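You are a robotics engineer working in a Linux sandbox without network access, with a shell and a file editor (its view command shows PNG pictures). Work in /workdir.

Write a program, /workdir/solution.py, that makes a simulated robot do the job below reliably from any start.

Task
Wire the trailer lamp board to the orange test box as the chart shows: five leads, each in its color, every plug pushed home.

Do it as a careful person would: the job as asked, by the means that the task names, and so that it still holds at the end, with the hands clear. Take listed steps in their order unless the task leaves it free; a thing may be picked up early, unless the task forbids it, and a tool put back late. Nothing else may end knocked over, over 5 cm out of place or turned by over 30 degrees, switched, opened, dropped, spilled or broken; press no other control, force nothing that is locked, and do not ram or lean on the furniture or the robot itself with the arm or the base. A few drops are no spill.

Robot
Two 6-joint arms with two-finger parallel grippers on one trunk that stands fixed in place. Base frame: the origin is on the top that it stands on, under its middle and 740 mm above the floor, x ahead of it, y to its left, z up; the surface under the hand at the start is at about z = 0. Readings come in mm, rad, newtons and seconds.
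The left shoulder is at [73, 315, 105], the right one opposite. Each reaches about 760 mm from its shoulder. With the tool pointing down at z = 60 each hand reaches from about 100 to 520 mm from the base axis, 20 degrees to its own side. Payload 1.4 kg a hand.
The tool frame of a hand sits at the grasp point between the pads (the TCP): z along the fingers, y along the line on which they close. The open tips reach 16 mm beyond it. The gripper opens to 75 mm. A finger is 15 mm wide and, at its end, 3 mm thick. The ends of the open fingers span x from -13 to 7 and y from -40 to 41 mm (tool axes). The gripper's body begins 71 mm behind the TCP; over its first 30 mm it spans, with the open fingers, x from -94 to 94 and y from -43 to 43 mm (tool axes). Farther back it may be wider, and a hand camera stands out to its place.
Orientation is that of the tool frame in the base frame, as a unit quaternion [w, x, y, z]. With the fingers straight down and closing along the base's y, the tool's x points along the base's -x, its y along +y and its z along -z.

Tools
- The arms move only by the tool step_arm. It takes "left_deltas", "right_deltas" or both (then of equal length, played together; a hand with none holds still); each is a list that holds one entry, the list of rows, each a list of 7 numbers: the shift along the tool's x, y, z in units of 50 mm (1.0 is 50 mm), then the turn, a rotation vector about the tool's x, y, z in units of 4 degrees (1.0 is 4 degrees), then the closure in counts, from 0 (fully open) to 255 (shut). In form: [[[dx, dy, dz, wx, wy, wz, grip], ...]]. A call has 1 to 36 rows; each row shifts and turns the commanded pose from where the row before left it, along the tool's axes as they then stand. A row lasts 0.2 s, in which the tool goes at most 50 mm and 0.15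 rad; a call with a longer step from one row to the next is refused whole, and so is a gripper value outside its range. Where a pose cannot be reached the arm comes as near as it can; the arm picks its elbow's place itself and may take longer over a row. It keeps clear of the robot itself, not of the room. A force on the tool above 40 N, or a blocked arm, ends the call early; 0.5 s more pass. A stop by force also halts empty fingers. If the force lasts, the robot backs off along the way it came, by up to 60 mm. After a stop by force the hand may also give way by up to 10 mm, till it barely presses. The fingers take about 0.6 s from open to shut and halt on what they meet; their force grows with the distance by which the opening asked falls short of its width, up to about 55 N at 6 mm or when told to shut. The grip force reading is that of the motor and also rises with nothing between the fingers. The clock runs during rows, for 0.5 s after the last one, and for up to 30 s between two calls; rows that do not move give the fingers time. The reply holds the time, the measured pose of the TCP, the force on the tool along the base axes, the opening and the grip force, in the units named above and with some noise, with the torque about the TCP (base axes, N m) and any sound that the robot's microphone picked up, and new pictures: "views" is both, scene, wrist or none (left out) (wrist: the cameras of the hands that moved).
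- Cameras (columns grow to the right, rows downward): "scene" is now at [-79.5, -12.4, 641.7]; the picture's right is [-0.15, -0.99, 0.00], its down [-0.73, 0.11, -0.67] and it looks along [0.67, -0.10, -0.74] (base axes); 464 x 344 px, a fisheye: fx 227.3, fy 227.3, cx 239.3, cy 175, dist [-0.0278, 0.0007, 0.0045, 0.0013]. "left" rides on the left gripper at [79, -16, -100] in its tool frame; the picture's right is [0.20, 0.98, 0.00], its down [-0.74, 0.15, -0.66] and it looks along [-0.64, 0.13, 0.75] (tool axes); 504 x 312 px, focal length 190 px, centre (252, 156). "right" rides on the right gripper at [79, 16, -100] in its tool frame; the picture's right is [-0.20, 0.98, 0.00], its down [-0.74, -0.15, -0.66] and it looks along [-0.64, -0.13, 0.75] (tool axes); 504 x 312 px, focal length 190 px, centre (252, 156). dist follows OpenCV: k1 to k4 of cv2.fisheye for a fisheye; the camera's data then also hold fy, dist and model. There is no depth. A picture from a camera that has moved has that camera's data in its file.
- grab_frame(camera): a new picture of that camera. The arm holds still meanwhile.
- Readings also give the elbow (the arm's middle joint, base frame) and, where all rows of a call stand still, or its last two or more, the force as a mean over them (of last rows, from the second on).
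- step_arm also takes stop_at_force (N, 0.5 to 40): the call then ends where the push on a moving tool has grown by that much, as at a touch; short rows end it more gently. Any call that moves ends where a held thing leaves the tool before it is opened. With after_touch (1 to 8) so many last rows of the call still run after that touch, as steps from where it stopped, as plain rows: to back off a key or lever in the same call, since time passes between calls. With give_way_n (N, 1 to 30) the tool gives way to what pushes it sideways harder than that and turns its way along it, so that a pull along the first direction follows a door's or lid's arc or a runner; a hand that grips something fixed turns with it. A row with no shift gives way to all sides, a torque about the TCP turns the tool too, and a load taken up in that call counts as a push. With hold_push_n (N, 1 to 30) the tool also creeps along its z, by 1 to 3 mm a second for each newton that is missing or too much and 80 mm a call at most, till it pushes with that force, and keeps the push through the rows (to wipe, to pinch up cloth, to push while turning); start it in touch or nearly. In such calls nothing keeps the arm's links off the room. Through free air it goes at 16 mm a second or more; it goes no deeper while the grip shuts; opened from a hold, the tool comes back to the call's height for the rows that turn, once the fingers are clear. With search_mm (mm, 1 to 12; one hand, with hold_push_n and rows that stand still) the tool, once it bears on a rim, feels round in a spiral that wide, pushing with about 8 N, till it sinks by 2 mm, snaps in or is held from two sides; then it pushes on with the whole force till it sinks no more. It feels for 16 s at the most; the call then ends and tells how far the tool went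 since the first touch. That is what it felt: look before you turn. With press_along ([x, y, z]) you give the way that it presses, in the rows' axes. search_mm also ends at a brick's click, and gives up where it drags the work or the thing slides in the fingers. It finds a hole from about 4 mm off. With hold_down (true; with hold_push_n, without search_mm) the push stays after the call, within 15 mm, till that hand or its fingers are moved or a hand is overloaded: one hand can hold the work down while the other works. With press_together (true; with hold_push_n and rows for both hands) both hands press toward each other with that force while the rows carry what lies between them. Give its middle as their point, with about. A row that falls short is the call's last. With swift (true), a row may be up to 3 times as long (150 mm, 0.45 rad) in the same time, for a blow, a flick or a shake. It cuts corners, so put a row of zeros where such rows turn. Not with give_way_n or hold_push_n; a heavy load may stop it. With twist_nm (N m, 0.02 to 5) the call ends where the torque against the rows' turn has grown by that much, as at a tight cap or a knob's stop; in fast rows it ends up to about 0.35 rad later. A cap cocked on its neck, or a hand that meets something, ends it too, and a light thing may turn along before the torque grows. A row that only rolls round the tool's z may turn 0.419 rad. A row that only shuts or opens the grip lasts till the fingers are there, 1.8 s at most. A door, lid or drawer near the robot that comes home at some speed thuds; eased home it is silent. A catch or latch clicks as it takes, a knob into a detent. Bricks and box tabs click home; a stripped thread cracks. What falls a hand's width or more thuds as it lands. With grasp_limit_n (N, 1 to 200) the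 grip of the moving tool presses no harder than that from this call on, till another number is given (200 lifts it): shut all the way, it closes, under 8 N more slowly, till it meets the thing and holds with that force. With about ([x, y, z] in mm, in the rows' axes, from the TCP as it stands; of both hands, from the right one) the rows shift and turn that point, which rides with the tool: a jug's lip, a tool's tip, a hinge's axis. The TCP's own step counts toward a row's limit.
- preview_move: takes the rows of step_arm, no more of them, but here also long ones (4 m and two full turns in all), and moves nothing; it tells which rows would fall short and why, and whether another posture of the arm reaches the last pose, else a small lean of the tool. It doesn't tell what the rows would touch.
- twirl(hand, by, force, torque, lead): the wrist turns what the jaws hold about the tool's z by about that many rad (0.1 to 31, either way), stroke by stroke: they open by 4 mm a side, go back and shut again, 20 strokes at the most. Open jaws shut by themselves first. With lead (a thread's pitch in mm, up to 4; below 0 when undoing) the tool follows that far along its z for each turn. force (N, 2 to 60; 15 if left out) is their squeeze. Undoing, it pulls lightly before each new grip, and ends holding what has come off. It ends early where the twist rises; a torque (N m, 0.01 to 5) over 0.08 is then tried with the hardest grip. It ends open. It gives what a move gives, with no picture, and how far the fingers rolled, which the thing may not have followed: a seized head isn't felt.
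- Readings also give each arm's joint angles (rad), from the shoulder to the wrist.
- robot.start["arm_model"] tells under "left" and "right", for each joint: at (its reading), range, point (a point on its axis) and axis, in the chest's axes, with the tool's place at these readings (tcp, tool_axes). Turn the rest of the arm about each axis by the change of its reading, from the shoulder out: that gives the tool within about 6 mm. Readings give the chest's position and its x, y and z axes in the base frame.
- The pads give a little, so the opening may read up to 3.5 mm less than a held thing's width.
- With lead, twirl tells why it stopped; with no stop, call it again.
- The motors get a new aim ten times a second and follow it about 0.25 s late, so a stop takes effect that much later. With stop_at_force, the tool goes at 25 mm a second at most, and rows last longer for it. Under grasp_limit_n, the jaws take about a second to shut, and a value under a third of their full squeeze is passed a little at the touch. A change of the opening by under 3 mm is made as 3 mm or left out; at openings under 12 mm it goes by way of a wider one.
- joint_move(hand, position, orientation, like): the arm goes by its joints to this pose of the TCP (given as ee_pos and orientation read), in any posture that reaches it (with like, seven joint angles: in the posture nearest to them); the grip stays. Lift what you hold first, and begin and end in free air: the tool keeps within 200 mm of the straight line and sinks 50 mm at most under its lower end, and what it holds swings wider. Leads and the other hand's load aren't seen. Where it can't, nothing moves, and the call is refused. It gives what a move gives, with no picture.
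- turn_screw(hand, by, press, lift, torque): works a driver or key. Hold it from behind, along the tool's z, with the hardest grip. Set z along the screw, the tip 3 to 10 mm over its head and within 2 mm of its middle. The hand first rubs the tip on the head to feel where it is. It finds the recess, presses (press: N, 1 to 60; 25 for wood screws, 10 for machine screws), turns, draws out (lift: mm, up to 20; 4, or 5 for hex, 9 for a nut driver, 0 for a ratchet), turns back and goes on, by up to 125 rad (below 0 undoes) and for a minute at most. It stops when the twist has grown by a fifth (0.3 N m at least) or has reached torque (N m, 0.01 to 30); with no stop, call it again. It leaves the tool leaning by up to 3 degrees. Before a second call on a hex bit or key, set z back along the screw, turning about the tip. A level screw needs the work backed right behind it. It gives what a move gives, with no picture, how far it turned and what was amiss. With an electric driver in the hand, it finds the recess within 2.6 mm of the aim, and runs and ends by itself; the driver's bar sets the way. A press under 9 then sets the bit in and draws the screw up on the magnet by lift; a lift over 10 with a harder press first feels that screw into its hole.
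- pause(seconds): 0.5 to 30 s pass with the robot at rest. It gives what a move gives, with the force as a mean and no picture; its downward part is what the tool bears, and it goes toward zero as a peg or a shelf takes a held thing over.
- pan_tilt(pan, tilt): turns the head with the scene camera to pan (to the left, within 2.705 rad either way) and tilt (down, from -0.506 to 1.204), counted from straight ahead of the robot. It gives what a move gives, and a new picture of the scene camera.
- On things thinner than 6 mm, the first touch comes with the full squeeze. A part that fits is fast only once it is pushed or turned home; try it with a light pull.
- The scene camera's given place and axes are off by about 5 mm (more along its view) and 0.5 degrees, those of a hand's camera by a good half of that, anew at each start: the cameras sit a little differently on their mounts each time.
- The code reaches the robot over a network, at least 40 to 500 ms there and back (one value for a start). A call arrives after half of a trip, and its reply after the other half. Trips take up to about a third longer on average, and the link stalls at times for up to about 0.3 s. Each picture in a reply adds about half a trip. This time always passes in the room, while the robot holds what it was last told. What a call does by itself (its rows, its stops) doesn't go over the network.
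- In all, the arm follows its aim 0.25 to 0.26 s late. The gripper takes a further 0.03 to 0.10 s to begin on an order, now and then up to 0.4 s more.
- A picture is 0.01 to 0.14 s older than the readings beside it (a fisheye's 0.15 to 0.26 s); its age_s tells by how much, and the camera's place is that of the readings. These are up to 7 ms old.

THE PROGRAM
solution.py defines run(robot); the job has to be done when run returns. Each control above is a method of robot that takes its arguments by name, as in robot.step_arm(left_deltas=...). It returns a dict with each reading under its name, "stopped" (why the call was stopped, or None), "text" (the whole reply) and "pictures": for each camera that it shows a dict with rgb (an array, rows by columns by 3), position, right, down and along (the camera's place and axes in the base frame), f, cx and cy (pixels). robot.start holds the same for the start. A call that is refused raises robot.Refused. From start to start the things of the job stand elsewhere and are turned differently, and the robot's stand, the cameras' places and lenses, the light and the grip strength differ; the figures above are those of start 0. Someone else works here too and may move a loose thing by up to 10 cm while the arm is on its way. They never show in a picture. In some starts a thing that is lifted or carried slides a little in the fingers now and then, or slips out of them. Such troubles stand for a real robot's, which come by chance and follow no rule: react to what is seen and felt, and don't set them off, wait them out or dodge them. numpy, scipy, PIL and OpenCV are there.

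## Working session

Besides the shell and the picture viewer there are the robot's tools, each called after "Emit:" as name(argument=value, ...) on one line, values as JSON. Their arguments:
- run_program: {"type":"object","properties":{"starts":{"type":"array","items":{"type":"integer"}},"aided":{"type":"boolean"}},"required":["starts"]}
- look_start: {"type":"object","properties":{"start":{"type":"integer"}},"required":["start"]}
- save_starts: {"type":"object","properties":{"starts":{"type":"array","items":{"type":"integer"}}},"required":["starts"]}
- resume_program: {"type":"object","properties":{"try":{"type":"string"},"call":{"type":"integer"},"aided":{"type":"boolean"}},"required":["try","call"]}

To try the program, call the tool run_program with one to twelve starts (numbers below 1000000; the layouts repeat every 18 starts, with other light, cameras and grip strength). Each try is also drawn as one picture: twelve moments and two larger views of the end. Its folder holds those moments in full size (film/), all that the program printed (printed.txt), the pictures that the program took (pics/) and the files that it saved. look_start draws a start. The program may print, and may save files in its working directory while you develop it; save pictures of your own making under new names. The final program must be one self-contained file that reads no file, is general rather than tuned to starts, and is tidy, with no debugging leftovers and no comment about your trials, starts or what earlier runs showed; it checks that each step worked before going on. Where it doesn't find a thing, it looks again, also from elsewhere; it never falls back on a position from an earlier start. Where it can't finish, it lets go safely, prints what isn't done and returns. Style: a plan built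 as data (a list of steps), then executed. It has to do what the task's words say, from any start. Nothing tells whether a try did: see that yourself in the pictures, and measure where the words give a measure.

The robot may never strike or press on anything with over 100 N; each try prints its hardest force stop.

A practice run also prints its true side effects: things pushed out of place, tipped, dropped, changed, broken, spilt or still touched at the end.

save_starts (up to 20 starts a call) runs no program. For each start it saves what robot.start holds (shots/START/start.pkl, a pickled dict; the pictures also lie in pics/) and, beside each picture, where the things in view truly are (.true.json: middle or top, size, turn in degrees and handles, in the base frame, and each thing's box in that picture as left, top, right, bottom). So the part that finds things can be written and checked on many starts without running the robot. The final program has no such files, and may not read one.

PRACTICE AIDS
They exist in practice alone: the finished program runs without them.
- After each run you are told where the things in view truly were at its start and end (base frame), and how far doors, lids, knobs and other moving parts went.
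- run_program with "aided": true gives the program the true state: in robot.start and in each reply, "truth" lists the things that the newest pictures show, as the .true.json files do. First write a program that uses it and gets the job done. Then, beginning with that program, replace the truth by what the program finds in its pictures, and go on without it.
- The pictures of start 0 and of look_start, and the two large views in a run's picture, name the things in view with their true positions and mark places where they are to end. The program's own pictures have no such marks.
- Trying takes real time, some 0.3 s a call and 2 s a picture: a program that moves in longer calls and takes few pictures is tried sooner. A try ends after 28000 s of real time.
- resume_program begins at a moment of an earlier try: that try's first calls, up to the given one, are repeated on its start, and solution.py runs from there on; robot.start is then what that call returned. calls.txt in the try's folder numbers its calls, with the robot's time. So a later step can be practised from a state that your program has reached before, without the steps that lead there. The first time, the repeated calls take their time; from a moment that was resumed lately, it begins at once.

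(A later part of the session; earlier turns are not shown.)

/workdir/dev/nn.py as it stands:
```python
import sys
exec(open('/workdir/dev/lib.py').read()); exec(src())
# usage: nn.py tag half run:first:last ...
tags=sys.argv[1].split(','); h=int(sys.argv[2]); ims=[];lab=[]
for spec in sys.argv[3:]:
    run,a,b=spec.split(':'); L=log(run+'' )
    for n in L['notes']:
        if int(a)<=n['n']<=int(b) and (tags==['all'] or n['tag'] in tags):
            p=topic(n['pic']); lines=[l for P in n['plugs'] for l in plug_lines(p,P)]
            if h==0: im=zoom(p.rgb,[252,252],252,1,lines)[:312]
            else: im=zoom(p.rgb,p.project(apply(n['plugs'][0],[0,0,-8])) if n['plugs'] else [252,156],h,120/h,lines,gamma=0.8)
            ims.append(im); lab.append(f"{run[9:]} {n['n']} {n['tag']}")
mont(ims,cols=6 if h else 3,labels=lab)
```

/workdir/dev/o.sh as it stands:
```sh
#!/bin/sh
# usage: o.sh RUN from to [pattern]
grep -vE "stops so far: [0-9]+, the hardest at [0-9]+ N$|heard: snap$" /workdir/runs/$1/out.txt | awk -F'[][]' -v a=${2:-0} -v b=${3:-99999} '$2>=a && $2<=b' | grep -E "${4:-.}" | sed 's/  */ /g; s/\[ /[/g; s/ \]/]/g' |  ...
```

Emit:
run_program(starts=[112,113,114,115,116,117,118,119,120,121,124,125])

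```text
start 112: the program ran to its end; ended at 2280 s after 855 calls; force stops 0; side effects: none; picture: runs/039_start112/film.png
truly, at the start (base frame, mm): white test lead middle [383.0, 563.0, 5.0]; white bullet plug middle [257.0, 571.0, 7.0], turned 99.0 degrees; white bullet plug middle [262.0, 539.0, 7.0], turned 99.0 degrees; brown test lead middle [433.0, -321.0, 2.0]; brown bullet plug middle [320.0, -262.0, 7.0], turned 70.0 degrees; brown bullet plug middle [309.0, -292.0, 6.0], turned 70.0 degrees; yellow test lead middle [496.0, 588.0, 2.0]; yellow bullet plug middle [368.0, 583.0, 7.0], turned 100.0 degrees; yellow bullet plug middle [374.0, 551.0, 7.0], turned 100.0 degrees; green test lead middle [558.0, -238.0, 2.0]; green bullet plug middle [430.0, -231.0, 7.0], turned 94.0 degrees; green bullet plug middle [433.0, -263.0, 7.0], turned 94.0 degrees; blue test lead middle [580.0, 450.0, 2.0]; blue bullet plug middle [458.0, 413.0, 7.0], turned 114.0 degrees; blue bullet plug middle [471.0, 383.0, 7.0], turned 114.0 degrees; wiring chart middle [581.0, 54.0, 133.0], turned -90.0 degrees
truly, at the end (base frame, mm): white test lead middle [353.0, 129.0, 69.0]; white bullet plug middle [392.0, 90.0, 51.0], turned -59.0 degrees; white bullet plug middle [282.0, 190.0, 60.0], turned 157.0 degrees; brown test lead middle [384.0, 109.0, 62.0]; brown bullet plug middle [282.0, 140.0, 60.0], turned 97.0 degrees; brown bullet plug middle [392.0, 20.0, 51.0], turned 89.0 degrees; yellow test lead middle [336.0, 109.0, 84.0]; yellow bullet plug middle [392.0, 240.0, 51.0], turned -119.0 degrees; yellow bullet plug middle [282.0, 90.0, 60.0], turned 28.0 degrees; green test lead middle [385.0, -24.0, 66.0]; green bullet plug middle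 [282.0, 40.0, 60.0], turned 79.0 degrees; green bullet plug middle [392.0, -60.0, 51.0], turned 84.0 degrees; blue test lead middle [353.0, 59.0, 98.0]; blue bullet plug middle [282.0, -10.0, 60.0], turned 16.0 degrees; blue bullet plug middle [392.0, 160.0, 51.0], turned 57.0 degrees; five way test box middle [270.0, 90.0, 24.0], turned -90.0 degrees
All five leads are wired.

start 113: the program ran to its end; ended at 2357 s after 793 calls; force stops 0; side effects: none; picture: runs/039_start113/film.png
truly, at the start (base frame, mm): white test lead middle [310.0, 738.0, 2.0]; white bullet plug middle [199.0, 802.0, 7.0], turned 67.0 degrees; white bullet plug middle [187.0, 772.0, 7.0], turned 67.0 degrees; brown test lead middle [519.0, -140.0, 2.0]; brown bullet plug middle [405.0, -81.0, 6.0], turned 70.0 degrees; brown bullet plug middle [394.0, -111.0, 7.0], turned 70.0 degrees; yellow test lead middle [382.0, 603.0, 5.0]; green test lead middle [407.0, -41.0, 2.0]; blue test lead middle [498.0, 719.0, 2.0]; blue bullet plug middle [408.0, 629.0, 7.0], turned 128.0 degrees; trailer lamp board middle [360.0, 240.0, 46.0], turned -90.0 degrees; wiring chart middle [540.0, 264.0, 133.0], turned -88.0 degrees; five way test box middle [220.0, 240.0, 24.0], turned -90.0 degrees; clevis end middle [681.0, -601.0, 203.0], turned -54.0 degrees
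truly, at the end (base frame, mm): white test lead middle [262.0, 230.0, 89.0]; white bullet plug middle [232.0, 340.0, 60.0], turned -94.0 degrees; white bullet plug middle [342.0, 240.0, 51.0], turned -63.0 degrees; brown test lead middle [292.0, 166.0, 85.0]; brown bullet plug middle [232.0, 290.0, 60.0], turned -18.0 degrees; brown bullet plug middle [342.0, 170.0, 51.0], turned 159.0 degrees; yellow test lead middle [257.0, 340.0, 106.0]; yellow bullet plug middle [342.0, 390.0, 51.0], turned -114.0 degrees; yellow bullet plug middle [232.0, 240.0, 60.0], turned -177.0 degrees; green test lead middle [333.0, 171.0, 86.0]; green bullet plug middle [232.0, 190.0, 60.0], turned 71.0 degrees; green bullet plug middle [342.0, 90.0, 51.0], turned -66.0 degrees; blue test lead middle [306.0, 219.0, 72.0]; blue bullet plug middle [232.0, 140.0, 60.0], turned 13.0 degrees; blue bullet plug middle [342.0, 310.0, 51.0], turned -109.0 degrees; five way test box middle [220.0, 240.0, 24.0], turned -90.0 degrees
All five leads are wired.

start 114: the program ran to its end; ended at 2119 s after 827 calls; force stops 0; side effects: none; picture: runs/039_start114/film.png
truly, at the start (base frame, mm): white test lead middle [381.0, 650.0, 3.0]; brown test lead middle [509.0, -203.0, 2.0]; brown bullet plug middle [390.0, -155.0, 7.0], turned 75.0 degrees; brown bullet plug middle [382.0, -186.0, 6.0], turned 75.0 degrees; yellow test lead middle [377.0, 601.0, 4.0]; green test lead middle [453.0, -285.0, 2.0]; green bullet plug middle [337.0, -231.0, 6.0], turned 72.0 degrees; green bullet plug middle [327.0, -261.0, 6.0], turned 72.0 degrees; blue test lead middle [579.0, 517.0, 2.0]; blue bullet plug middle [467.0, 456.0, 7.0], turned 126.0 degrees; blue bullet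 plug middle [485.0, 430.0, 7.0], turned 126.0 degrees; trailer lamp board middle [415.0, 131.0, 46.0], turned -91.0 degrees; five way test box middle [270.0, 140.0, 24.0], turned -90.0 degrees; wiring chart middle [612.0, 158.0, 133.0], turned -89.0 degrees
truly, at the end (base frame, mm): white test lead middle [311.0, 131.0, 79.0]; white bullet plug middle [397.0, 131.0, 51.0], turned -47.0 degrees; white bullet plug middle [282.0, 240.0, 60.0], turned -37.0 degrees; brown test lead middle [381.0, 159.0, 67.0]; brown bullet plug middle [395.0, 61.0, 51.0], turned 138.0 degrees; brown bullet plug middle [282.0, 190.0, 60.0], turned 98.0 degrees; yellow test lead middle [342.0, 173.0, 90.0]; yellow bullet plug middle [282.0, 140.0, 60.0], turned -76.0 degrees; yellow bullet plug middle [400.0, 281.0, 51.0], turned -108.0 degrees; green test lead middle [381.0, 50.0, 62.0]; green bullet plug middle [282.0, 90.0, 60.0], turned 86.0 degrees; green bullet plug middle [394.0, -19.0, 51.0], turned 54.0 degrees; blue test lead middle [379.0, 101.0, 86.0]; blue bullet plug middle [398.0, 201.0, 51.0], turned -174.0 degrees; blue bullet plug middle [282.0, 40.0, 60.0], turned 58.0 degrees; five way test box middle [270.0, 140.0, 24.0], turned -90.0 degrees
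All five leads are wired.

start 115: the program ran to its end; ended at 2409 s after 883 calls; force stops 1, the hardest at 40 N; side effects: none; picture: runs/039_start115/film.png
truly, at the start (base frame, mm): white test lead middle [333.0, 531.0, 6.0]; brown test lead middle [507.0, -360.0, 2.0]; brown bullet plug middle [386.0, -317.0, 7.0], turned 77.0 degrees; brown bullet plug middle [379.0, -348.0, 6.0], turned 77.0 degrees; yellow test lead middle [405.0, 557.0, 2.0]; yellow bullet plug middle [288.0, 504.0, 7.0], turned 107.0 degrees; green test lead middle [432.0, -492.0, 1.0]; green bullet plug middle [315.0, -441.0, 6.0], turned 73.0 degrees; green bullet plug middle [306.0, -472.0, 6.0], turned 73.0 degrees; blue test lead middle [491.0, 468.0, 2.0]; blue bullet plug middle [364.0, 454.0, 7.0], turned 103.0 degrees; blue bullet plug middle [371.0, 423.0, 7.0], turned 103.0 degrees; trailer lamp board middle [360.0, 40.0, 46.0], turned -90.0 degrees; wiring chart middle [550.0, 35.0, 133.0], turned -88.0 degrees; five way test box middle [220.0, 40.0, 24.0], turned -90.0 degrees
truly, at the end (base frame, mm): white test lead middle [267.0, 43.0, 69.0]; white bullet plug middle [232.0, 140.0, 60.0], turned -54.0 degrees; white bullet plug middle [342.0, 40.0, 51.0], turned 61.0 degrees; brown test lead middle [339.0, 35.0, 70.0]; brown bullet plug middle [232.0, 90.0, 60.0], turned 90.0 degrees; yellow test lead middle [278.0, 146.0, 98.0]; yellow bullet plug middle [232.0, 40.0, 60.0], turned -68.0 degrees; yellow bullet plug middle [341.0, 190.0, 51.0], turned -132.0 degrees; green test lead middle [325.0, -12.0, 73.0]; green bullet plug middle [342.0, -110.0, 51.0], turned 51.0 degrees; green bullet plug middle [232.0, -10.0, 60.0], turned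 82.0 degrees; blue test lead middle [331.0, -4.0, 77.0]; blue bullet plug middle [342.0, 110.0, 51.0], turned -147.0 degrees; blue bullet plug middle [232.0, -60.0, 60.0], turned 44.0 degrees; five way test box middle [220.0, 40.0, 24.0], turned -90.0 degrees
hand_over: the white plug has turned in the right hand
All five leads are wired.

start 116: the program ran to its end; ended at 2540 s after 1029 calls; force stops 1, the hardest at 40 N; side effects: none; picture: runs/039_start116/film.png
truly, at the start (base frame, mm): white test lead middle [558.0, 712.0, 2.0]; white bullet plug middle [431.0, 708.0, 7.0], turned 99.0 degrees; white bullet plug middle [436.0, 676.0, 6.0], turned 99.0 degrees; brown test lead middle [376.0, -87.0, 2.0]; brown bullet plug middle [252.0, -121.0, 7.0], turned 112.0 degrees; brown bullet plug middle [265.0, -150.0, 6.0], turned 112.0 degrees; yellow test lead middle [409.0, 522.0, 2.0]; yellow bullet plug middle [299.0, 583.0, 7.0], turned 62.0 degrees; yellow bullet plug middle [284.0, 554.0, 7.0], turned 62.0 degrees; green test lead middle [514.0, -409.0, -9.0]; green bullet plug middle [403.0, -351.0, 6.0], turned 67.0 degrees; green bullet plug middle [390.0, -380.0, 7.0], turned 67.0 degrees; blue test lead middle [541.0, 429.0, 2.0]; trailer lamp board middle [410.0, 140.0, 46.0], turned -90.0 degrees
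truly, at the end (base frame, mm): white test lead middle [313.0, 123.0, 76.0]; white bullet plug middle [400.0, 138.0, 51.0], turned 4.0 degrees; white bullet plug middle [282.0, 240.0, 60.0], turned -50.0 degrees; brown test lead middle [372.0, 96.0, 80.0]; brown bullet plug middle [402.0, 68.0, 51.0], turned 107.0 degrees; brown bullet plug middle [282.0, 190.0, 60.0], turned -125.0 degrees; yellow test lead middle [363.0, 158.0, 68.0]; yellow bullet plug middle [394.0, 288.0, 51.0], turned 33.0 degrees; green test lead middle [345.0, 38.0, 55.0]; green bullet plug middle [410.0, -7.0, 52.0], turned -110.0 degrees; blue test lead middle [335.0, 107.0, 81.0]; blue bullet plug middle [397.0, 208.0, 51.0], turned -142.0 degrees; five way test box middle [270.0, 140.0, 24.0], turned -90.0 degrees; trailer lamp board middle [418.0, 139.0, 46.0], turned -88.0 degrees
hand_over: the brown plug has turned in the right hand
hand_over: the brown plug has turned in the right hand
hand_over: the brown plug has turned in the right hand
insert: the brown plug doesn't go home in the lamp board
hand_over: the green plug has turned in the right hand
All five leads are wired.

start 117: the program ran to its end; ended at 9332 s after 3906 calls; force stops 8, the hardest at 43 N; side effects: none; picture: runs/039_start117/film.png
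truly, at the start (base frame, mm): white test lead middle [399.0, 651.0, 2.0]; white bullet plug middle [305.0, 608.0, 7.0], turned 84.0 degrees; white bullet plug middle [301.0, 576.0, 7.0], turned 84.0 degrees; brown test lead middle [629.0, -215.0, 2.0]; brown bullet plug middle [507.0, -251.0, 6.0], turned 99.0 degrees; yellow test lead middle [524.0, 613.0, 2.0]; yellow bullet plug middle [397.0, 627.0, 7.0], turned 91.0 degrees; yellow bullet plug middle [397.0, 595.0, 6.0], turned 91.0 degrees; green test lead middle [443.0, -316.0, 2.0]; green bullet plug middle [322.0, -362.0, 7.0], turned 124.0 degrees; green bullet plug middle [340.0, -389.0, 6.0], turned 124.0 degrees; blue test lead middle [473.0, 423.0, 2.0]; blue bullet plug middle [357.0, 476.0, 7.0], turned 73.0 degrees; blue bullet plug middle [347.0, 446.0, 7.0], turned 73.0 degrees; trailer lamp board middle [419.0, 141.0, 46.0], turned -91.0 degrees; wiring chart middle [600.0, 109.0, 133.0], turned -89.0 degrees
truly, at the end (base frame, mm): white test lead middle [337.0, 211.0, 49.0]; white bullet plug middle [391.0, 266.0, 51.0], turned -145.0 degrees; white bullet plug middle [282.0, 240.0, 60.0], turned -27.0 degrees; brown test lead middle [318.0, 143.0, 71.0]; brown bullet plug middle [399.0, 196.0, 51.0], turned 170.0 degrees; brown bullet plug middle [282.0, 190.0, 60.0], turned 108.0 degrees; yellow test lead middle [390.0, 91.0, 45.0]; yellow bullet plug middle [402.0, 148.0, 48.0], turned -68.0 degrees; yellow bullet plug middle [401.0, 18.0, 7.0], turned 114.0 degrees; green test lead middle [390.0, 94.0, 68.0]; green bullet plug middle [282.0, 90.0, 60.0], turned 7.0 degrees; blue test lead middle [368.0, 194.0, 68.0]; blue bullet plug middle [384.0, 335.0, 51.0], turned 53.0 degrees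; blue bullet plug middle [283.0, 40.0, 60.0], turned 92.0 degrees; trailer lamp board middle [410.0, 268.0, 46.0], turned -84.0 degrees; five way test box middle [270.0, 140.0, 24.0], turned -90.0 degrees
in the lamp board
insert: the blue plug doesn't go home in the lamp board
take_loose_end: the right hand missed the blue plug
take_other_end: the right hand missed the blue plug
take_other_end: the right hand missed the blue plug
take_other_end: the right hand missed the blue plug
take_other_end: the right hand missed the blue plug
take_lead: the right hand missed the blue plug
insert: the blue plug doesn't go home in the test box
insert: the blue plug doesn't go home in the test box
insert: something holds the left hand back
insert: things on the bench have changed
insert: things on the bench have changed
take_loose_end: no yellow plug is seen where it can be taken
insert: the yellow plug doesn't go home in the lamp board
insert: the yellow plug doesn't go home in the lamp board
take_loose_end: no yellow plug is seen where it can be taken
insert: the yellow plug doesn't go home in the lamp board
insert: the yellow plug doesn't go home in the lamp board
take_loose_end: the yellow plug is no longer where it was seen
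insert: something holds the left hand back
insert: the yellow plug doesn't go home in the lamp board
take_loose_end: the yellow plug is no longer where it was seen
insert: the yellow plug doesn't go home in the lamp board
insert: the yellow plug doesn't go home in the lamp board
take_loose_end: the yellow plug is no longer where it was seen
take_lead: the yellow plug is no longer where it was seen
take_lead: the left arm was stopped: stopped in row 8 (left hand): the force on the tool passed its limit at 40 N (the readings are from after the stop); the commanded pose is now the measured one
fetch_lead: the left hand missed the yellow cord
take_lead: something holds the left hand back
take_lead: the yellow plug is no longer where it was seen
fetch_lead: the left hand missed the yellow cord
take_lead: the yellow plug is no longer where it was seen
take_lead: the left arm was stopped: stopped in row 13 (left hand): the force on the tool passed its limit at 43 N (the readings are from after the stop); the commanded pose is now the measured one
insert: the cord is too short for the left hand's way
insert: the cord is too short for the left hand's way
take_loose_end: something holds the right hand back
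insert: the cord is too short for the left hand's way
insert: the cord is too short for the left hand's way
take_loose_end: something holds the right hand back
Not done: the yellow plug in LEFT of the test box; the yellow plug in LEFT of the lamp board

start 118: the program ran to its end; ended at 2229 s after 812 calls; force stops 1, the hardest at 40 N; side effects: none; picture: runs/039_start118/film.png
truly, at the start (base frame, mm): white test lead middle [432.0, 800.0, 2.0]; brown test lead middle [522.0, -44.0, 2.0]; brown bullet plug middle [404.0, -93.0, 7.0], turned 120.0 degrees; brown bullet plug middle [420.0, -121.0, 7.0], turned 120.0 degrees; yellow test lead middle [504.0, 705.0, 2.0]; yellow bullet plug middle [377.0, 721.0, 7.0], turned 90.0 degrees; yellow bullet plug middle [377.0, 689.0, 7.0], turned 90.0 degrees; green test lead middle [400.0, -259.0, 2.0]; green bullet plug middle [286.0, -201.0, 7.0], turned 70.0 degrees; green bullet plug middle [275.0, -231.0, 6.0], turned 70.0 degrees; blue test lead middle [471.0, 602.0, 2.0]; blue bullet plug middle [346.0, 630.0, 7.0], turned 84.0 degrees; blue bullet plug middle [343.0, 598.0, 7.0], turned 84.0 degrees; five way test box middle [270.0, 240.0, 24.0], turned -90.0 degrees
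truly, at the end (base frame, mm): white test lead middle [308.0, 252.0, 77.0]; white bullet plug middle [282.0, 340.0, 60.0], turned -31.0 degrees; white bullet plug middle [400.0, 237.0, 51.0], turned -143.0 degrees; brown test lead middle [389.0, 249.0, 63.0]; brown bullet plug middle [282.0, 290.0, 60.0], turned 97.0 degrees; brown bullet plug middle [396.0, 167.0, 51.0], turned 118.0 degrees; yellow test lead middle [341.0, 291.0, 77.0]; yellow bullet plug middle [282.0, 240.0, 60.0], turned 40.0 degrees; yellow bullet plug middle [408.0, 387.0, 51.0], turned -112.0 degrees; green test lead middle [383.0, 174.0, 60.0]; green bullet plug middle [392.0, 87.0, 51.0], turned -160.0 degrees; green bullet plug middle [282.0, 191.0, 60.0], turned 79.0 degrees; blue test lead middle [377.0, 212.0, 67.0]; blue bullet plug middle [282.0, 140.0, 60.0], turned -9.0 degrees; blue bullet plug middle [403.0, 307.0, 51.0], turned -25.0 degrees; five way test box middle [270.0, 240.0, 24.0], turned -90.0 degrees
All five leads are wired.

start 119: the program ran to its end; ended at 2514 s after 949 calls; force stops 0; side effects: none; picture: runs/039_start119/film.png
truly, at the start (base frame, mm): white test lead middle [463.0, 633.0, 2.0]; brown test lead middle [412.0, -237.0, 2.0]; brown bullet plug middle [288.0, -266.0, 7.0], turned 111.0 degrees; brown bullet plug middle [299.0, -296.0, 7.0], turned 111.0 degrees; yellow test lead middle [405.0, 475.0, 2.0]; yellow bullet plug middle [293.0, 447.0, 7.0], turned 87.0 degrees; yellow bullet plug middle [291.0, 415.0, 7.0], turned 87.0 degrees; green test lead middle [376.0, -441.0, 2.0]; green bullet plug middle [260.0, -387.0, 7.0], turned 72.0 degrees; blue test lead middle [514.0, 431.0, 2.0]; blue bullet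 plug middle [386.0, 442.0, 7.0], turned 92.0 degrees; blue bullet plug middle [388.0, 410.0, 7.0], turned 92.0 degrees; trailer lamp board middle [413.0, 98.0, 46.0], turned -90.0 degrees; five way test box middle [270.0, 90.0, 24.0], turned -90.0 degrees; wiring chart middle [594.0, 103.0, 133.0], turned -91.0 degrees
truly, at the end (base frame, mm): white test lead middle [301.0, 130.0, 68.0]; white bullet plug middle [301.0, 231.0, 60.0], turned -100.0 degrees; white bullet plug middle [395.0, 98.0, 51.0], turned -163.0 degrees; brown test lead middle [355.0, 108.0, 51.0]; brown bullet plug middle [395.0, 28.0, 51.0], turned -140.0 degrees; brown bullet plug middle [306.0, 181.0, 60.0], turned 134.0 degrees; yellow test lead middle [430.0, 194.0, 94.0]; yellow bullet plug middle [396.0, 248.0, 51.0], turned 70.0 degrees; yellow bullet plug middle [310.0, 132.0, 61.0], turned 74.0 degrees; green test lead middle [337.0, -11.0, 60.0]; green bullet plug middle [394.0, -52.0, 51.0], turned -108.0 degrees; green bullet plug middle [314.0, 82.0, 60.0], turned -95.0 degrees; blue test lead middle [381.0, 72.0, 69.0]; blue bullet plug middle [318.0, 32.0, 60.0], turned 24.0 degrees; blue bullet plug middle [395.0, 168.0, 51.0], turned -129.0 degrees; five way test box middle [298.0, 130.0, 24.0], turned -85.0 degrees
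take_other_end: no green plug is seen where it can be taken
take_other_end: something holds the right hand back
take_other_end: the right hand missed the yellow plug
take_other_end: the right hand can't reach its goal
insert: things on the bench have changed
All five leads are wired.

start 120: the program ran to its end; ended at 2217 s after 843 calls; force stops 0; side effects: none; picture: runs/039_start120/film.png
truly, at the start (base frame, mm): white test lead middle [376.0, 665.0, 2.0]; white bullet plug middle [256.0, 708.0, 7.0], turned 78.0 degrees; white bullet plug middle [249.0, 677.0, 7.0], turned 78.0 degrees; brown test lead middle [443.0, -287.0, 2.0]; brown bullet plug middle [353.0, -197.0, 7.0], turned 52.0 degrees; brown bullet plug middle [333.0, -223.0, 7.0], turned 52.0 degrees; yellow test lead middle [430.0, 553.0, 3.0]; yellow bullet plug middle [300.0, 535.0, 6.0], turned 106.0 degrees; yellow bullet plug middle [317.0, 505.0, 6.0], turned 99.0 degrees; green test lead middle [375.0, -229.0, 6.0]; green bullet plug middle [252.0, -202.0, 7.0], turned 86.0 degrees; green bullet plug middle [250.0, -234.0, 6.0], turned 86.0 degrees; blue test lead middle [469.0, 557.0, 5.0]; blue bullet plug middle [352.0, 619.0, 6.0], turned 70.0 degrees; trailer lamp board middle [409.0, 138.0, 46.0], turned -90.0 degrees
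truly, at the end (base frame, mm): white test lead middle [379.0, 168.0, 59.0]; white bullet plug middle [282.0, 240.0, 60.0], turned -31.0 degrees; white bullet plug middle [391.0, 139.0, 51.0], turned -108.0 degrees; brown test lead middle [332.0, 81.0, 72.0]; brown bullet plug middle [282.0, 190.0, 60.0], turned -10.0 degrees; brown bullet plug middle [391.0, 69.0, 51.0], turned 147.0 degrees; yellow test lead middle [335.0, 182.0, 94.0]; yellow bullet plug middle [392.0, 289.0, 51.0], turned -84.0 degrees; yellow bullet plug middle [282.0, 140.0, 60.0], turned -59.0 degrees; green test lead middle [387.0, 63.0, 86.0]; green bullet plug middle [282.0, 90.0, 60.0], turned 74.0 degrees; green bullet plug middle [390.0, -12.0, 51.0], turned -169.0 degrees; blue test lead middle [386.0, 91.0, 85.0]; blue bullet plug middle [282.0, 40.0, 60.0], turned 26.0 degrees; blue bullet plug middle [391.0, 209.0, 51.0], turned -163.0 degrees; five way test box middle [270.0, 140.0, 24.0], turned -90.0 degrees
All five leads are wired.

start 121: the program ran to its end; ended at 2677 s after 938 calls; force stops 0; side effects: none; picture: runs/039_start121/film.png
truly, at the start (base frame, mm): white test lead middle [390.0, 592.0, 2.0]; white bullet plug middle [274.0, 538.0, 7.0], turned 122.0 degrees; white bullet plug middle [291.0, 511.0, 6.0], turned 122.0 degrees; brown test lead middle [469.0, -277.0, 6.0]; brown bullet plug middle [348.0, -289.0, 8.0], turned -96.0 degrees; brown bullet plug middle [344.0, -309.0, 7.0], turned -70.0 degrees; yellow test lead middle [591.0, 488.0, 2.0]; yellow bullet plug middle [491.0, 570.0, 7.0], turned 61.0 degrees; yellow bullet plug middle [476.0, 540.0, 6.0], turned 60.0 degrees; green test lead middle [509.0, -278.0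, 4.0]; green bullet plug middle [397.0, -217.0, 6.0], turned 69.0 degrees; green bullet plug middle [386.0, -246.0, 6.0], turned 72.0 degrees; blue test lead middle [594.0, 532.0, 5.0]; trailer lamp board middle [410.0, 90.0, 46.0], turned -90.0 degrees; wiring chart middle [592.0, 55.0, 133.0], turned -92.0 degrees; five way test box middle [270.0, 90.0, 24.0], turned -90.0 degrees
truly, at the end (base frame, mm): white test lead middle [367.0, 138.0, 75.0]; white bullet plug middle [282.0, 190.0, 60.0], turned -118.0 degrees; white bullet plug middle [392.0, 90.0, 51.0], turned -104.0 degrees; brown test lead middle [347.0, 55.0, 59.0]; brown bullet plug middle [392.0, 20.0, 51.0], turned -74.0 degrees; brown bullet plug middle [282.0, 140.0, 60.0], turned -108.0 degrees; yellow test lead middle [381.0, 110.0, 84.0]; yellow bullet plug middle [392.0, 240.0, 51.0], turned -104.0 degrees; yellow bullet plug middle [283.0, 90.0, 60.0], turned 171.0 degrees; green test lead middle [341.0, -5.0, 70.0]; green bullet plug middle [282.0, 40.0, 60.0], turned -38.0 degrees; green bullet plug middle [392.0, -60.0, 51.0], turned -16.0 degrees; blue test lead middle [374.0, 61.0, 81.0]; blue bullet plug middle [282.0, -10.0, 60.0], turned 19.0 degrees; blue bullet plug middle [392.0, 160.0, 51.0], turned -162.0 degrees; five way test box middle [270.0, 90.0, 24.0], turned -90.0 degrees
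take_lead: the right hand missed the brown plug
take_other_end: something holds the right hand back
take_other_end: no yellow plug is seen where it can be taken
take_other_end: no yellow plug is seen where it can be taken
All five leads are wired.

start 124: the program ran to its end; ended at 2292 s after 845 calls; force stops 0; side effects: none; picture: runs/039_start124/film.png
truly, at the start (base frame, mm): white test lead middle [388.0, 790.0, 2.0]; brown test lead middle [562.0, -188.0, 3.0]; brown bullet plug middle [464.0, -106.0, 7.0], turned 57.0 degrees; brown bullet plug middle [446.0, -134.0, 7.0], turned 57.0 degrees; yellow test lead middle [592.0, 573.0, 2.0]; yellow bullet plug middle [467.0, 602.0, 7.0], turned 85.0 degrees; yellow bullet plug middle [464.0, 570.0, 7.0], turned 85.0 degrees; green test lead middle [406.0, -176.0, 2.0]; green bullet plug middle [278.0, -178.0, 7.0], turned 98.0 degrees; green bullet plug middle [283.0, -210.0, 7.0], turned 98.0 degrees; blue test lead middle [365.0, 608.0, 2.0]; trailer lamp board middle [410.0, 240.0, 46.0], turned -90.0 degrees; five way test box middle [270.0, 240.0, 24.0], turned -90.0 degrees; wiring chart middle [592.0, 206.0, 133.0], turned -90.0 degrees
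truly, at the end (base frame, mm): white test lead middle [332.0, 251.0, 60.0]; white bullet plug middle [393.0, 239.0, 54.0], turned -79.0 degrees; white bullet plug middle [282.0, 340.0, 60.0], turned -4.0 degrees; brown test lead middle [380.0, 241.0, 62.0]; brown bullet plug middle [282.0, 290.0, 60.0], turned 64.0 degrees; brown bullet plug middle [392.0, 170.0, 51.0], turned 104.0 degrees; yellow test lead middle [318.0, 308.0, 86.0]; yellow bullet plug middle [282.0, 240.0, 60.0], turned 26.0 degrees; yellow bullet plug middle [392.0, 390.0, 51.0], turned -78.0 degrees; green test lead middle [381.0, 98.0, 72.0]; green bullet plug middle [282.0, 190.0, 60.0], turned 67.0 degrees; green bullet plug middle [392.0, 90.0, 51.0], turned 156.0 degrees; blue test lead middle [383.0, 236.0, 82.0]; blue bullet plug middle [282.0, 140.0, 60.0], turned 72.0 degrees; blue bullet plug middle [392.0, 310.0, 51.0], turned 100.0 degrees; five way test box middle [270.0, 240.0, 24.0], turned -90.0 degrees
All five leads are wired.

start 125: the program ran to its end; ended at 2879 s after 998 calls; force stops 1, the hardest at 40 N; side effects: none; picture: runs/039_start125/film.png
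truly, at the start (base frame, mm): white test lead middle [565.0, 713.0, 2.0]; white bullet plug middle [438.0, 710.0, 7.0], turned 98.0 degrees; white bullet plug middle [442.0, 678.0, 6.0], turned 98.0 degrees; brown test lead middle [405.0, -336.0, 2.0]; brown bullet plug middle [317.0, -243.0, 7.0], turned 53.0 degrees; yellow test lead middle [577.0, 431.0, 2.0]; green test lead middle [500.0, -374.0, 4.0]; green bullet plug middle [373.0, -352.0, 7.0], turned 85.0 degrees; green bullet plug middle [375.0, -400.0, 7.0], turned 98.0 degrees; blue test lead middle [426.0, 599.0, 2.0]; blue bullet plug middle [305.0, 556.0, 7.0], turned 117.0 degrees; blue bullet plug middle [320.0, 528.0, 7.0], turned 117.0 degrees
truly, at the end (base frame, mm): white test lead middle [323.0, 129.0, 67.0]; white bullet plug middle [401.0, 148.0, 51.0], turned 36.0 degrees; white bullet plug middle [282.0, 240.0, 60.0], turned -53.0 degrees; brown test lead middle [353.0, 89.0, 57.0]; brown bullet plug middle [282.0, 190.0, 60.0], turned 29.0 degrees; brown bullet plug middle [404.0, 78.0, 51.0], turned 151.0 degrees; yellow test lead middle [367.0, 188.0, 69.0]; yellow bullet plug middle [393.0, 298.0, 51.0], turned -63.0 degrees; yellow bullet plug middle [282.0, 140.0, 60.0], turned 28.0 degrees; green test lead middle [339.0, 30.0, 59.0]; green bullet plug middle [408.0, -2.0, 51.0], turned 112.0 degrees; green bullet plug middle [282.0, 90.0, 60.0], turned 81.0 degrees; blue test lead middle [326.0, 117.0, 71.0]; blue bullet plug middle [397.0, 218.0, 51.0], turned -158.0 degrees; blue bullet plug middle [282.0, 40.0, 60.0], turned 61.0 degrees; five way test box middle [270.0, 140.0, 24.0], turned -90.0 degrees
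take_other_end: the right hand can't reach its goal
insert: the left arm was stopped: stopped in row 14 (right hand): the held thing left the tool; the commanded pose is now the measured one
take_other_end: the right hand missed the white plug
hand_over: the white plug has turned in the right hand
All five leads are wired.
```

```bash
cd /workdir; W=180 dev/o.sh 039_start117 0 1100 "STEP|TROUBLE|CHANGES|robot:" | head -80
```

```text
[2] STEP None None calibrate 1
[51] STEP None (None, None, 0) survey_leads 76
[64] STEP green (None, None, 0) take_lead 166
[84] STEP green (None, 'pin', 0) hand_over 166
[101] STEP green ('back', None, 0) take_other_end 291
[119] STEP green ('back', 'pin', 0) insert 334
[153] STEP green (None, 'pin', 1) hand_over 431
[169] STEP green ('back', None, 1) insert 471
[198] STEP brown (None, None, 0) take_lead 548
[216] STEP brown (None, 'pin', 0) hand_over 555
[229] STEP brown ('back', None, 0) take_other_end 619
[254] STEP brown ('back', 'pin', 0) insert 657
[284] STEP brown (None, 'pin', 1) hand_over 782
[302] STEP brown ('back', None, 1) insert 825
[332] STEP white (None, None, 0) take_lead 904
[350] STEP white ('sleeve', None, 0) take_other_end 963
[373] STEP white ('sleeve', 'pin', 0) drop_left 994
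[379] STEP white (None, 'pin', 0) hand_over 1054
[394] STEP white ('back', None, 0) take_other_end 1086
[414] STEP white ('back', 'pin', 0) insert 1129
[449] STEP white (None, 'pin', 1) hand_over 1241
[465] STEP white ('back', None, 1) insert 1288
[497] STEP blue (None, None, 0) take_lead 1370
[516] STEP blue ('sleeve', None, 0) take_other_end 1425
[535] STEP blue ('sleeve', 'pin', 0) drop_left 1454
[541] STEP blue (None, 'pin', 0) hand_over 1508
[559] STEP blue ('back', None, 0) take_other_end 1543
[584] STEP blue ('back', 'pin', 0) insert 1585
[615] STEP blue (None, 'pin', 1) hand_over 1683
[632] STEP blue ('back', None, 1) insert 1725
[677] TROUBLE the blue plug doesn't go home in the lamp board 
[680] STEP blue ('back', None, 1) review_hold 1870
[683] STEP blue ('back', None, 1) insert 1886
[815] TROUBLE the blue plug doesn't go home in the lamp board 
[818] STEP blue ('back', None, 1) drop_left 2115
[823] STEP blue (None, None, 1) take_loose_end 2140
[839] TROUBLE the right hand missed the blue plug 
[846] STEP blue (None, None, 1) unplug 2183
[854] robot: step_arm heard: pop
[855] STEP blue ('back', None, 0) take_other_end 2220
[879] TROUBLE the right hand missed the blue plug 
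[885] STEP blue ('back', None, 0) take_other_end 2280
[904] TROUBLE the right hand missed the blue plug 
[910] STEP blue ('back', None, 0) take_other_end 2344
[932] TROUBLE the right hand missed the blue plug 
[939] STEP blue ('back', None, 0) take_other_end 2421
[965] robot: step_arm stopped in row 1 (right hand): the force on the tool passed its limit at 40 N (the readings are from after the stop); the commanded pose is now the measured o
[966] TROUBLE the right hand missed the blue plug 
[972] STEP blue ('back', None, 0) drop_left 2498
[977] STEP blue (None, None, 0) take_lead 2534
[994] TROUBLE the right hand missed the blue plug 
[1001] STEP blue (None, None, 0) take_lead 2574
[1019] STEP blue ('sleeve', None, 0) take_other_end 2640
[1038] STEP blue ('sleeve', 'pin', 0) drop_left 2662
[1044] STEP blue (None, 'pin', 0) hand_over 2722
[1064] STEP blue ('back', None, 0) take_other_end 2764
[1082] STEP blue ('back', 'pin', 0) insert 2807
```

View /workdir/runs/039_start117/film.png

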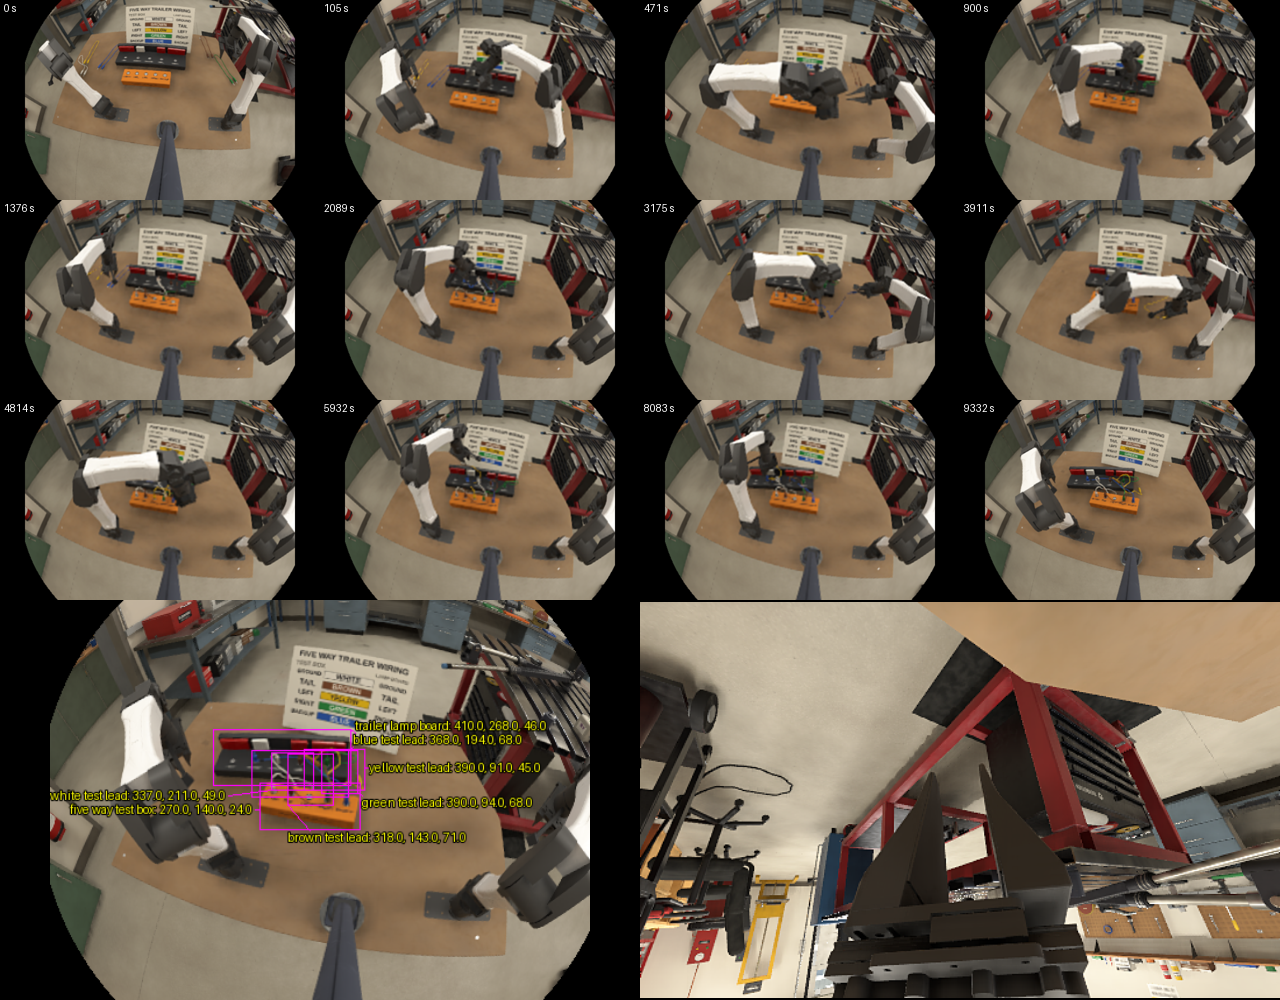

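```bash
cd /workdir; W=130 dev/o.sh 039_start117 615 700 "hold|STEP|seen|closed|sunk|TROU|pushed|socket|insertion" | head -34; W=150 dev/o.sh 039_start117 1082 2900 "STEP.*insert|TROUBLE|CHANGES|robot:|unplug" | head -60
```

```text
[615] STEP blue (None, 'pin', 1) hand_over 1683
[622] seen 0.8 [-0.2 -0.1 3.9] [0.7 -0.2 0.]
[624] seen 0.69 [0.1 -0.9 4.9] [0.4 0.5 0.]
[627] closed 12.4
[630] hold left score 0.42 off [2.3 1.2 0.6] angle [25.3 25.3] 12.7
[632] STEP blue ('back', None, 1) insert 1725
[632] insertion cost 5.1 turn -30.0 outward -14.0 100
[635] socket [0.5 0.5] 1.0 1
[637] socket [1. -0.3] 1.0 0
[639] socket [0.5 0.] 0.86 0
[644] sunk 10.7 aside [0. 5.] miss [7.1 -0.8] 0.42 [-1.9 -0.4 6.3]
[650] sunk 3.7 aside [0. 5.] miss [-9.5 -13.6] 0.42 [2. -1.4 6.8]
[659] sunk 5.1 aside [0. 0.] miss [-14.4 4.6] 0.56 [3.4 1.5 6.]
[660] pushed 8 [0. 0.] False [5.3 -2. -13.6] [-5.5 2. 20.1]
[661] pushed 14 [0. 0.] False [3.7 -1.3 -13.8] [-1.7 1.4 18.6]
[662] pushed 15 [0. 3.] False [-0.3 0.5 -19.] [-4. 1.4 25.1]
[663] pushed 15 [-0. -3.] False [5.1 -2.4 -18.2] [-4.3 0.8 25.]
[664] pushed 15 [3. 0.] False [1.3 0.6 -19.2] [-4. 3. 25.]
[665] pushed 15 [-3. 0.] False [1. -2.8 -18.5] [-4.9 1.2 24.8]
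[666] pushed 20 [0. 0.] False [1.8 -0.6 -20.2] [-2.5 2.2 33.3]
[667] pushed 20 [0. 3.] False [-1.3 0.9 -19.6] [-8. -0.7 30.1]
[668] pushed 20 [-0. -3.] False [3.3 -1.8 -19.8] [-7.4 1.2 34.3]
[669] pushed 20 [3. 0.] False [0.6 1.7 -20.] [-6.9 2.7 32.9]
[670] pushed 20 [-3. 0.] False [-1.5 -3.8 -19.6] [-6.6 3.4 33.5]
[671] pushed 20 [0. 6.] False [-3.3 2.4 -19.7] [-8.1 1.6 32.8]
[672] pushed 20 [-0. -6.] False [3.6 -2.7 -20.4] [-6.7 1.8 34.1]
[673] pushed 20 [6. 0.] False [0.5 3.3 -19.3] [-7.5 1.1 34.2]
[674] pushed 20 [-6. 0.] False [-2.6 -5.7 -18.] [-10.6 -2.8 33.]
[677] TROUBLE the blue plug doesn't go home in the lamp board 
[680] STEP blue ('back', None, 1) review_hold 1870
[683] hold left score 0.28 off [-2.7 0.5 -5.4] angle [25.3 25.3] 11.9
[683] STEP blue ('back', None, 1) insert 1886
[683] insertion cost 4.5 turn -35.0 outward -14.0 100
[686] socket [1.1 0.5] 1.0 1
[1082] STEP blue ('back', 'pin', 0) insert 2807
[1238] TROUBLE the blue plug doesn't go home in the test box 
[1240] STEP blue ('back', 'pin', 0) insert 3095
[1397] TROUBLE the blue plug doesn't go home in the test box 
[1456] STEP blue ('back', 'pin', 0) insert 3444
[1518] STEP blue ('back', None, 1) insert 3615
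[1541] TROUBLE something holds the left hand back 
[1547] STEP blue ('back', None, 1) insert 3688
[1706] STEP yellow ('back', 'pin', 0) insert 4016
[1769] STEP yellow ('back', None, 1) insert 4185
[1772] CHANGES ['lamp board'] [array([289.6, 141.8, 0.]), array([509.6, 68.3, 18.6])]
[1773] TROUBLE things on the bench have changed 
[1779] STEP yellow ('back', None, 1) insert 4228
[1782] CHANGES ['lamp board'] [array([289.6, 141.8, 0.]), array([568.5, 94.4, -0.9])]
[1783] TROUBLE things on the bench have changed 
[1788] robot: step_arm stopped in row 1 (left hand): the force on the tool passed its limit at 40 N (the readings are from after the stop); the comman
[1801] TROUBLE no yellow plug is seen where it can be taken 
[1808] STEP yellow (None, None, 1) unplug 4311
[1815] robot: step_arm heard: pop
[1847] STEP yellow ('back', 'pin', 0) insert 4370
[1891] STEP yellow ('back', None, 1) insert 4514
[2050] TROUBLE the yellow plug doesn't go home in the lamp board 
[2056] STEP yellow ('back', None, 1) insert 4817
[2188] TROUBLE the yellow plug doesn't go home in the lamp board 
[2207] TROUBLE no yellow plug is seen where it can be taken 
[2214] STEP yellow (None, None, 1) unplug 5146
[2223] robot: step_arm heard: pop
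[2248] STEP yellow ('back', 'pin', 0) insert 5206
[2298] STEP yellow ('back', None, 1) insert 5351
[2440] TROUBLE the yellow plug doesn't go home in the lamp board 
[2446] STEP yellow ('back', None, 1) insert 5637
[2597] TROUBLE the yellow plug doesn't go home in the lamp board 
[2612] TROUBLE the yellow plug is no longer where it was seen 
[2619] STEP yellow (None, None, 1) unplug 5977
[2628] robot: step_arm heard: pop
[2650] STEP yellow ('back', 'pin', 0) insert 6043
[2701] STEP yellow ('back', None, 1) insert 6190
[2780] TROUBLE something holds the left hand back 
[2786] STEP yellow ('back', None, 1) insert 6369
[2827] robot: step_arm stopped in row 21 (left hand): the arm was blocked (hand on something outside); the commanded pose is now the measured one
[2829] robot: step_arm stopped in row 36 (left hand): the arm was blocked; the commanded pose is now the measured one
[2832] robot: step_arm stopped in row 16 (left hand): the arm was blocked (hand on something outside); the commanded pose is now the measured one
[2835] robot: step_arm stopped in row 8 (left hand): the arm was blocked (hand on something outside); the commanded pose is now the measured one
[2837] robot: step_arm stopped in row 36 (left hand): the arm was blocked; the commanded pose is now the measured one
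[2840] robot: step_arm stopped in row 3 (left hand): the force on the tool passed its limit at 41 N (the readings are from after the stop); the comman
[2843] robot: step_arm stopped in row 6 (left hand): the arm was blocked (hand on something outside); the commanded pose is now the measured one
[2846] robot: step_arm stopped in row 3 (left hand): the arm was blocked (hand on something outside); the commanded pose is now the measured one
[2848] robot: step_arm stopped in row 36 (left hand): the arm was blocked; the commanded pose is now the measured one
[2851] robot: step_arm stopped in row 3 (left hand): the force on the tool passed its limit at 41 N (the readings are from after the stop); the comman
[2854] robot: step_arm stopped in row 5 (left hand): the arm was blocked (hand on something outside); the commanded pose is now the measured one
[2860] TROUBLE the yellow plug doesn't go home in the lamp board 
[2875] TROUBLE the yellow plug is no longer where it was seen 
[2879] robot: step_arm left hand out of reach, approached as far as the arm can: row 8 (row 8: joint 4 at its end (1 is at the shoulder); short by 7.0
[2884] STEP yellow (None, None, 1) unplug 6657
[2893] robot: step_arm heard: pop
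```

```bash
cd /workdir; python3 dev/nn.py take,hold,touch,pick 50 039_start117:620:660 039_start117:678:712 039_start117:825:940
```

```text
(no output)
```

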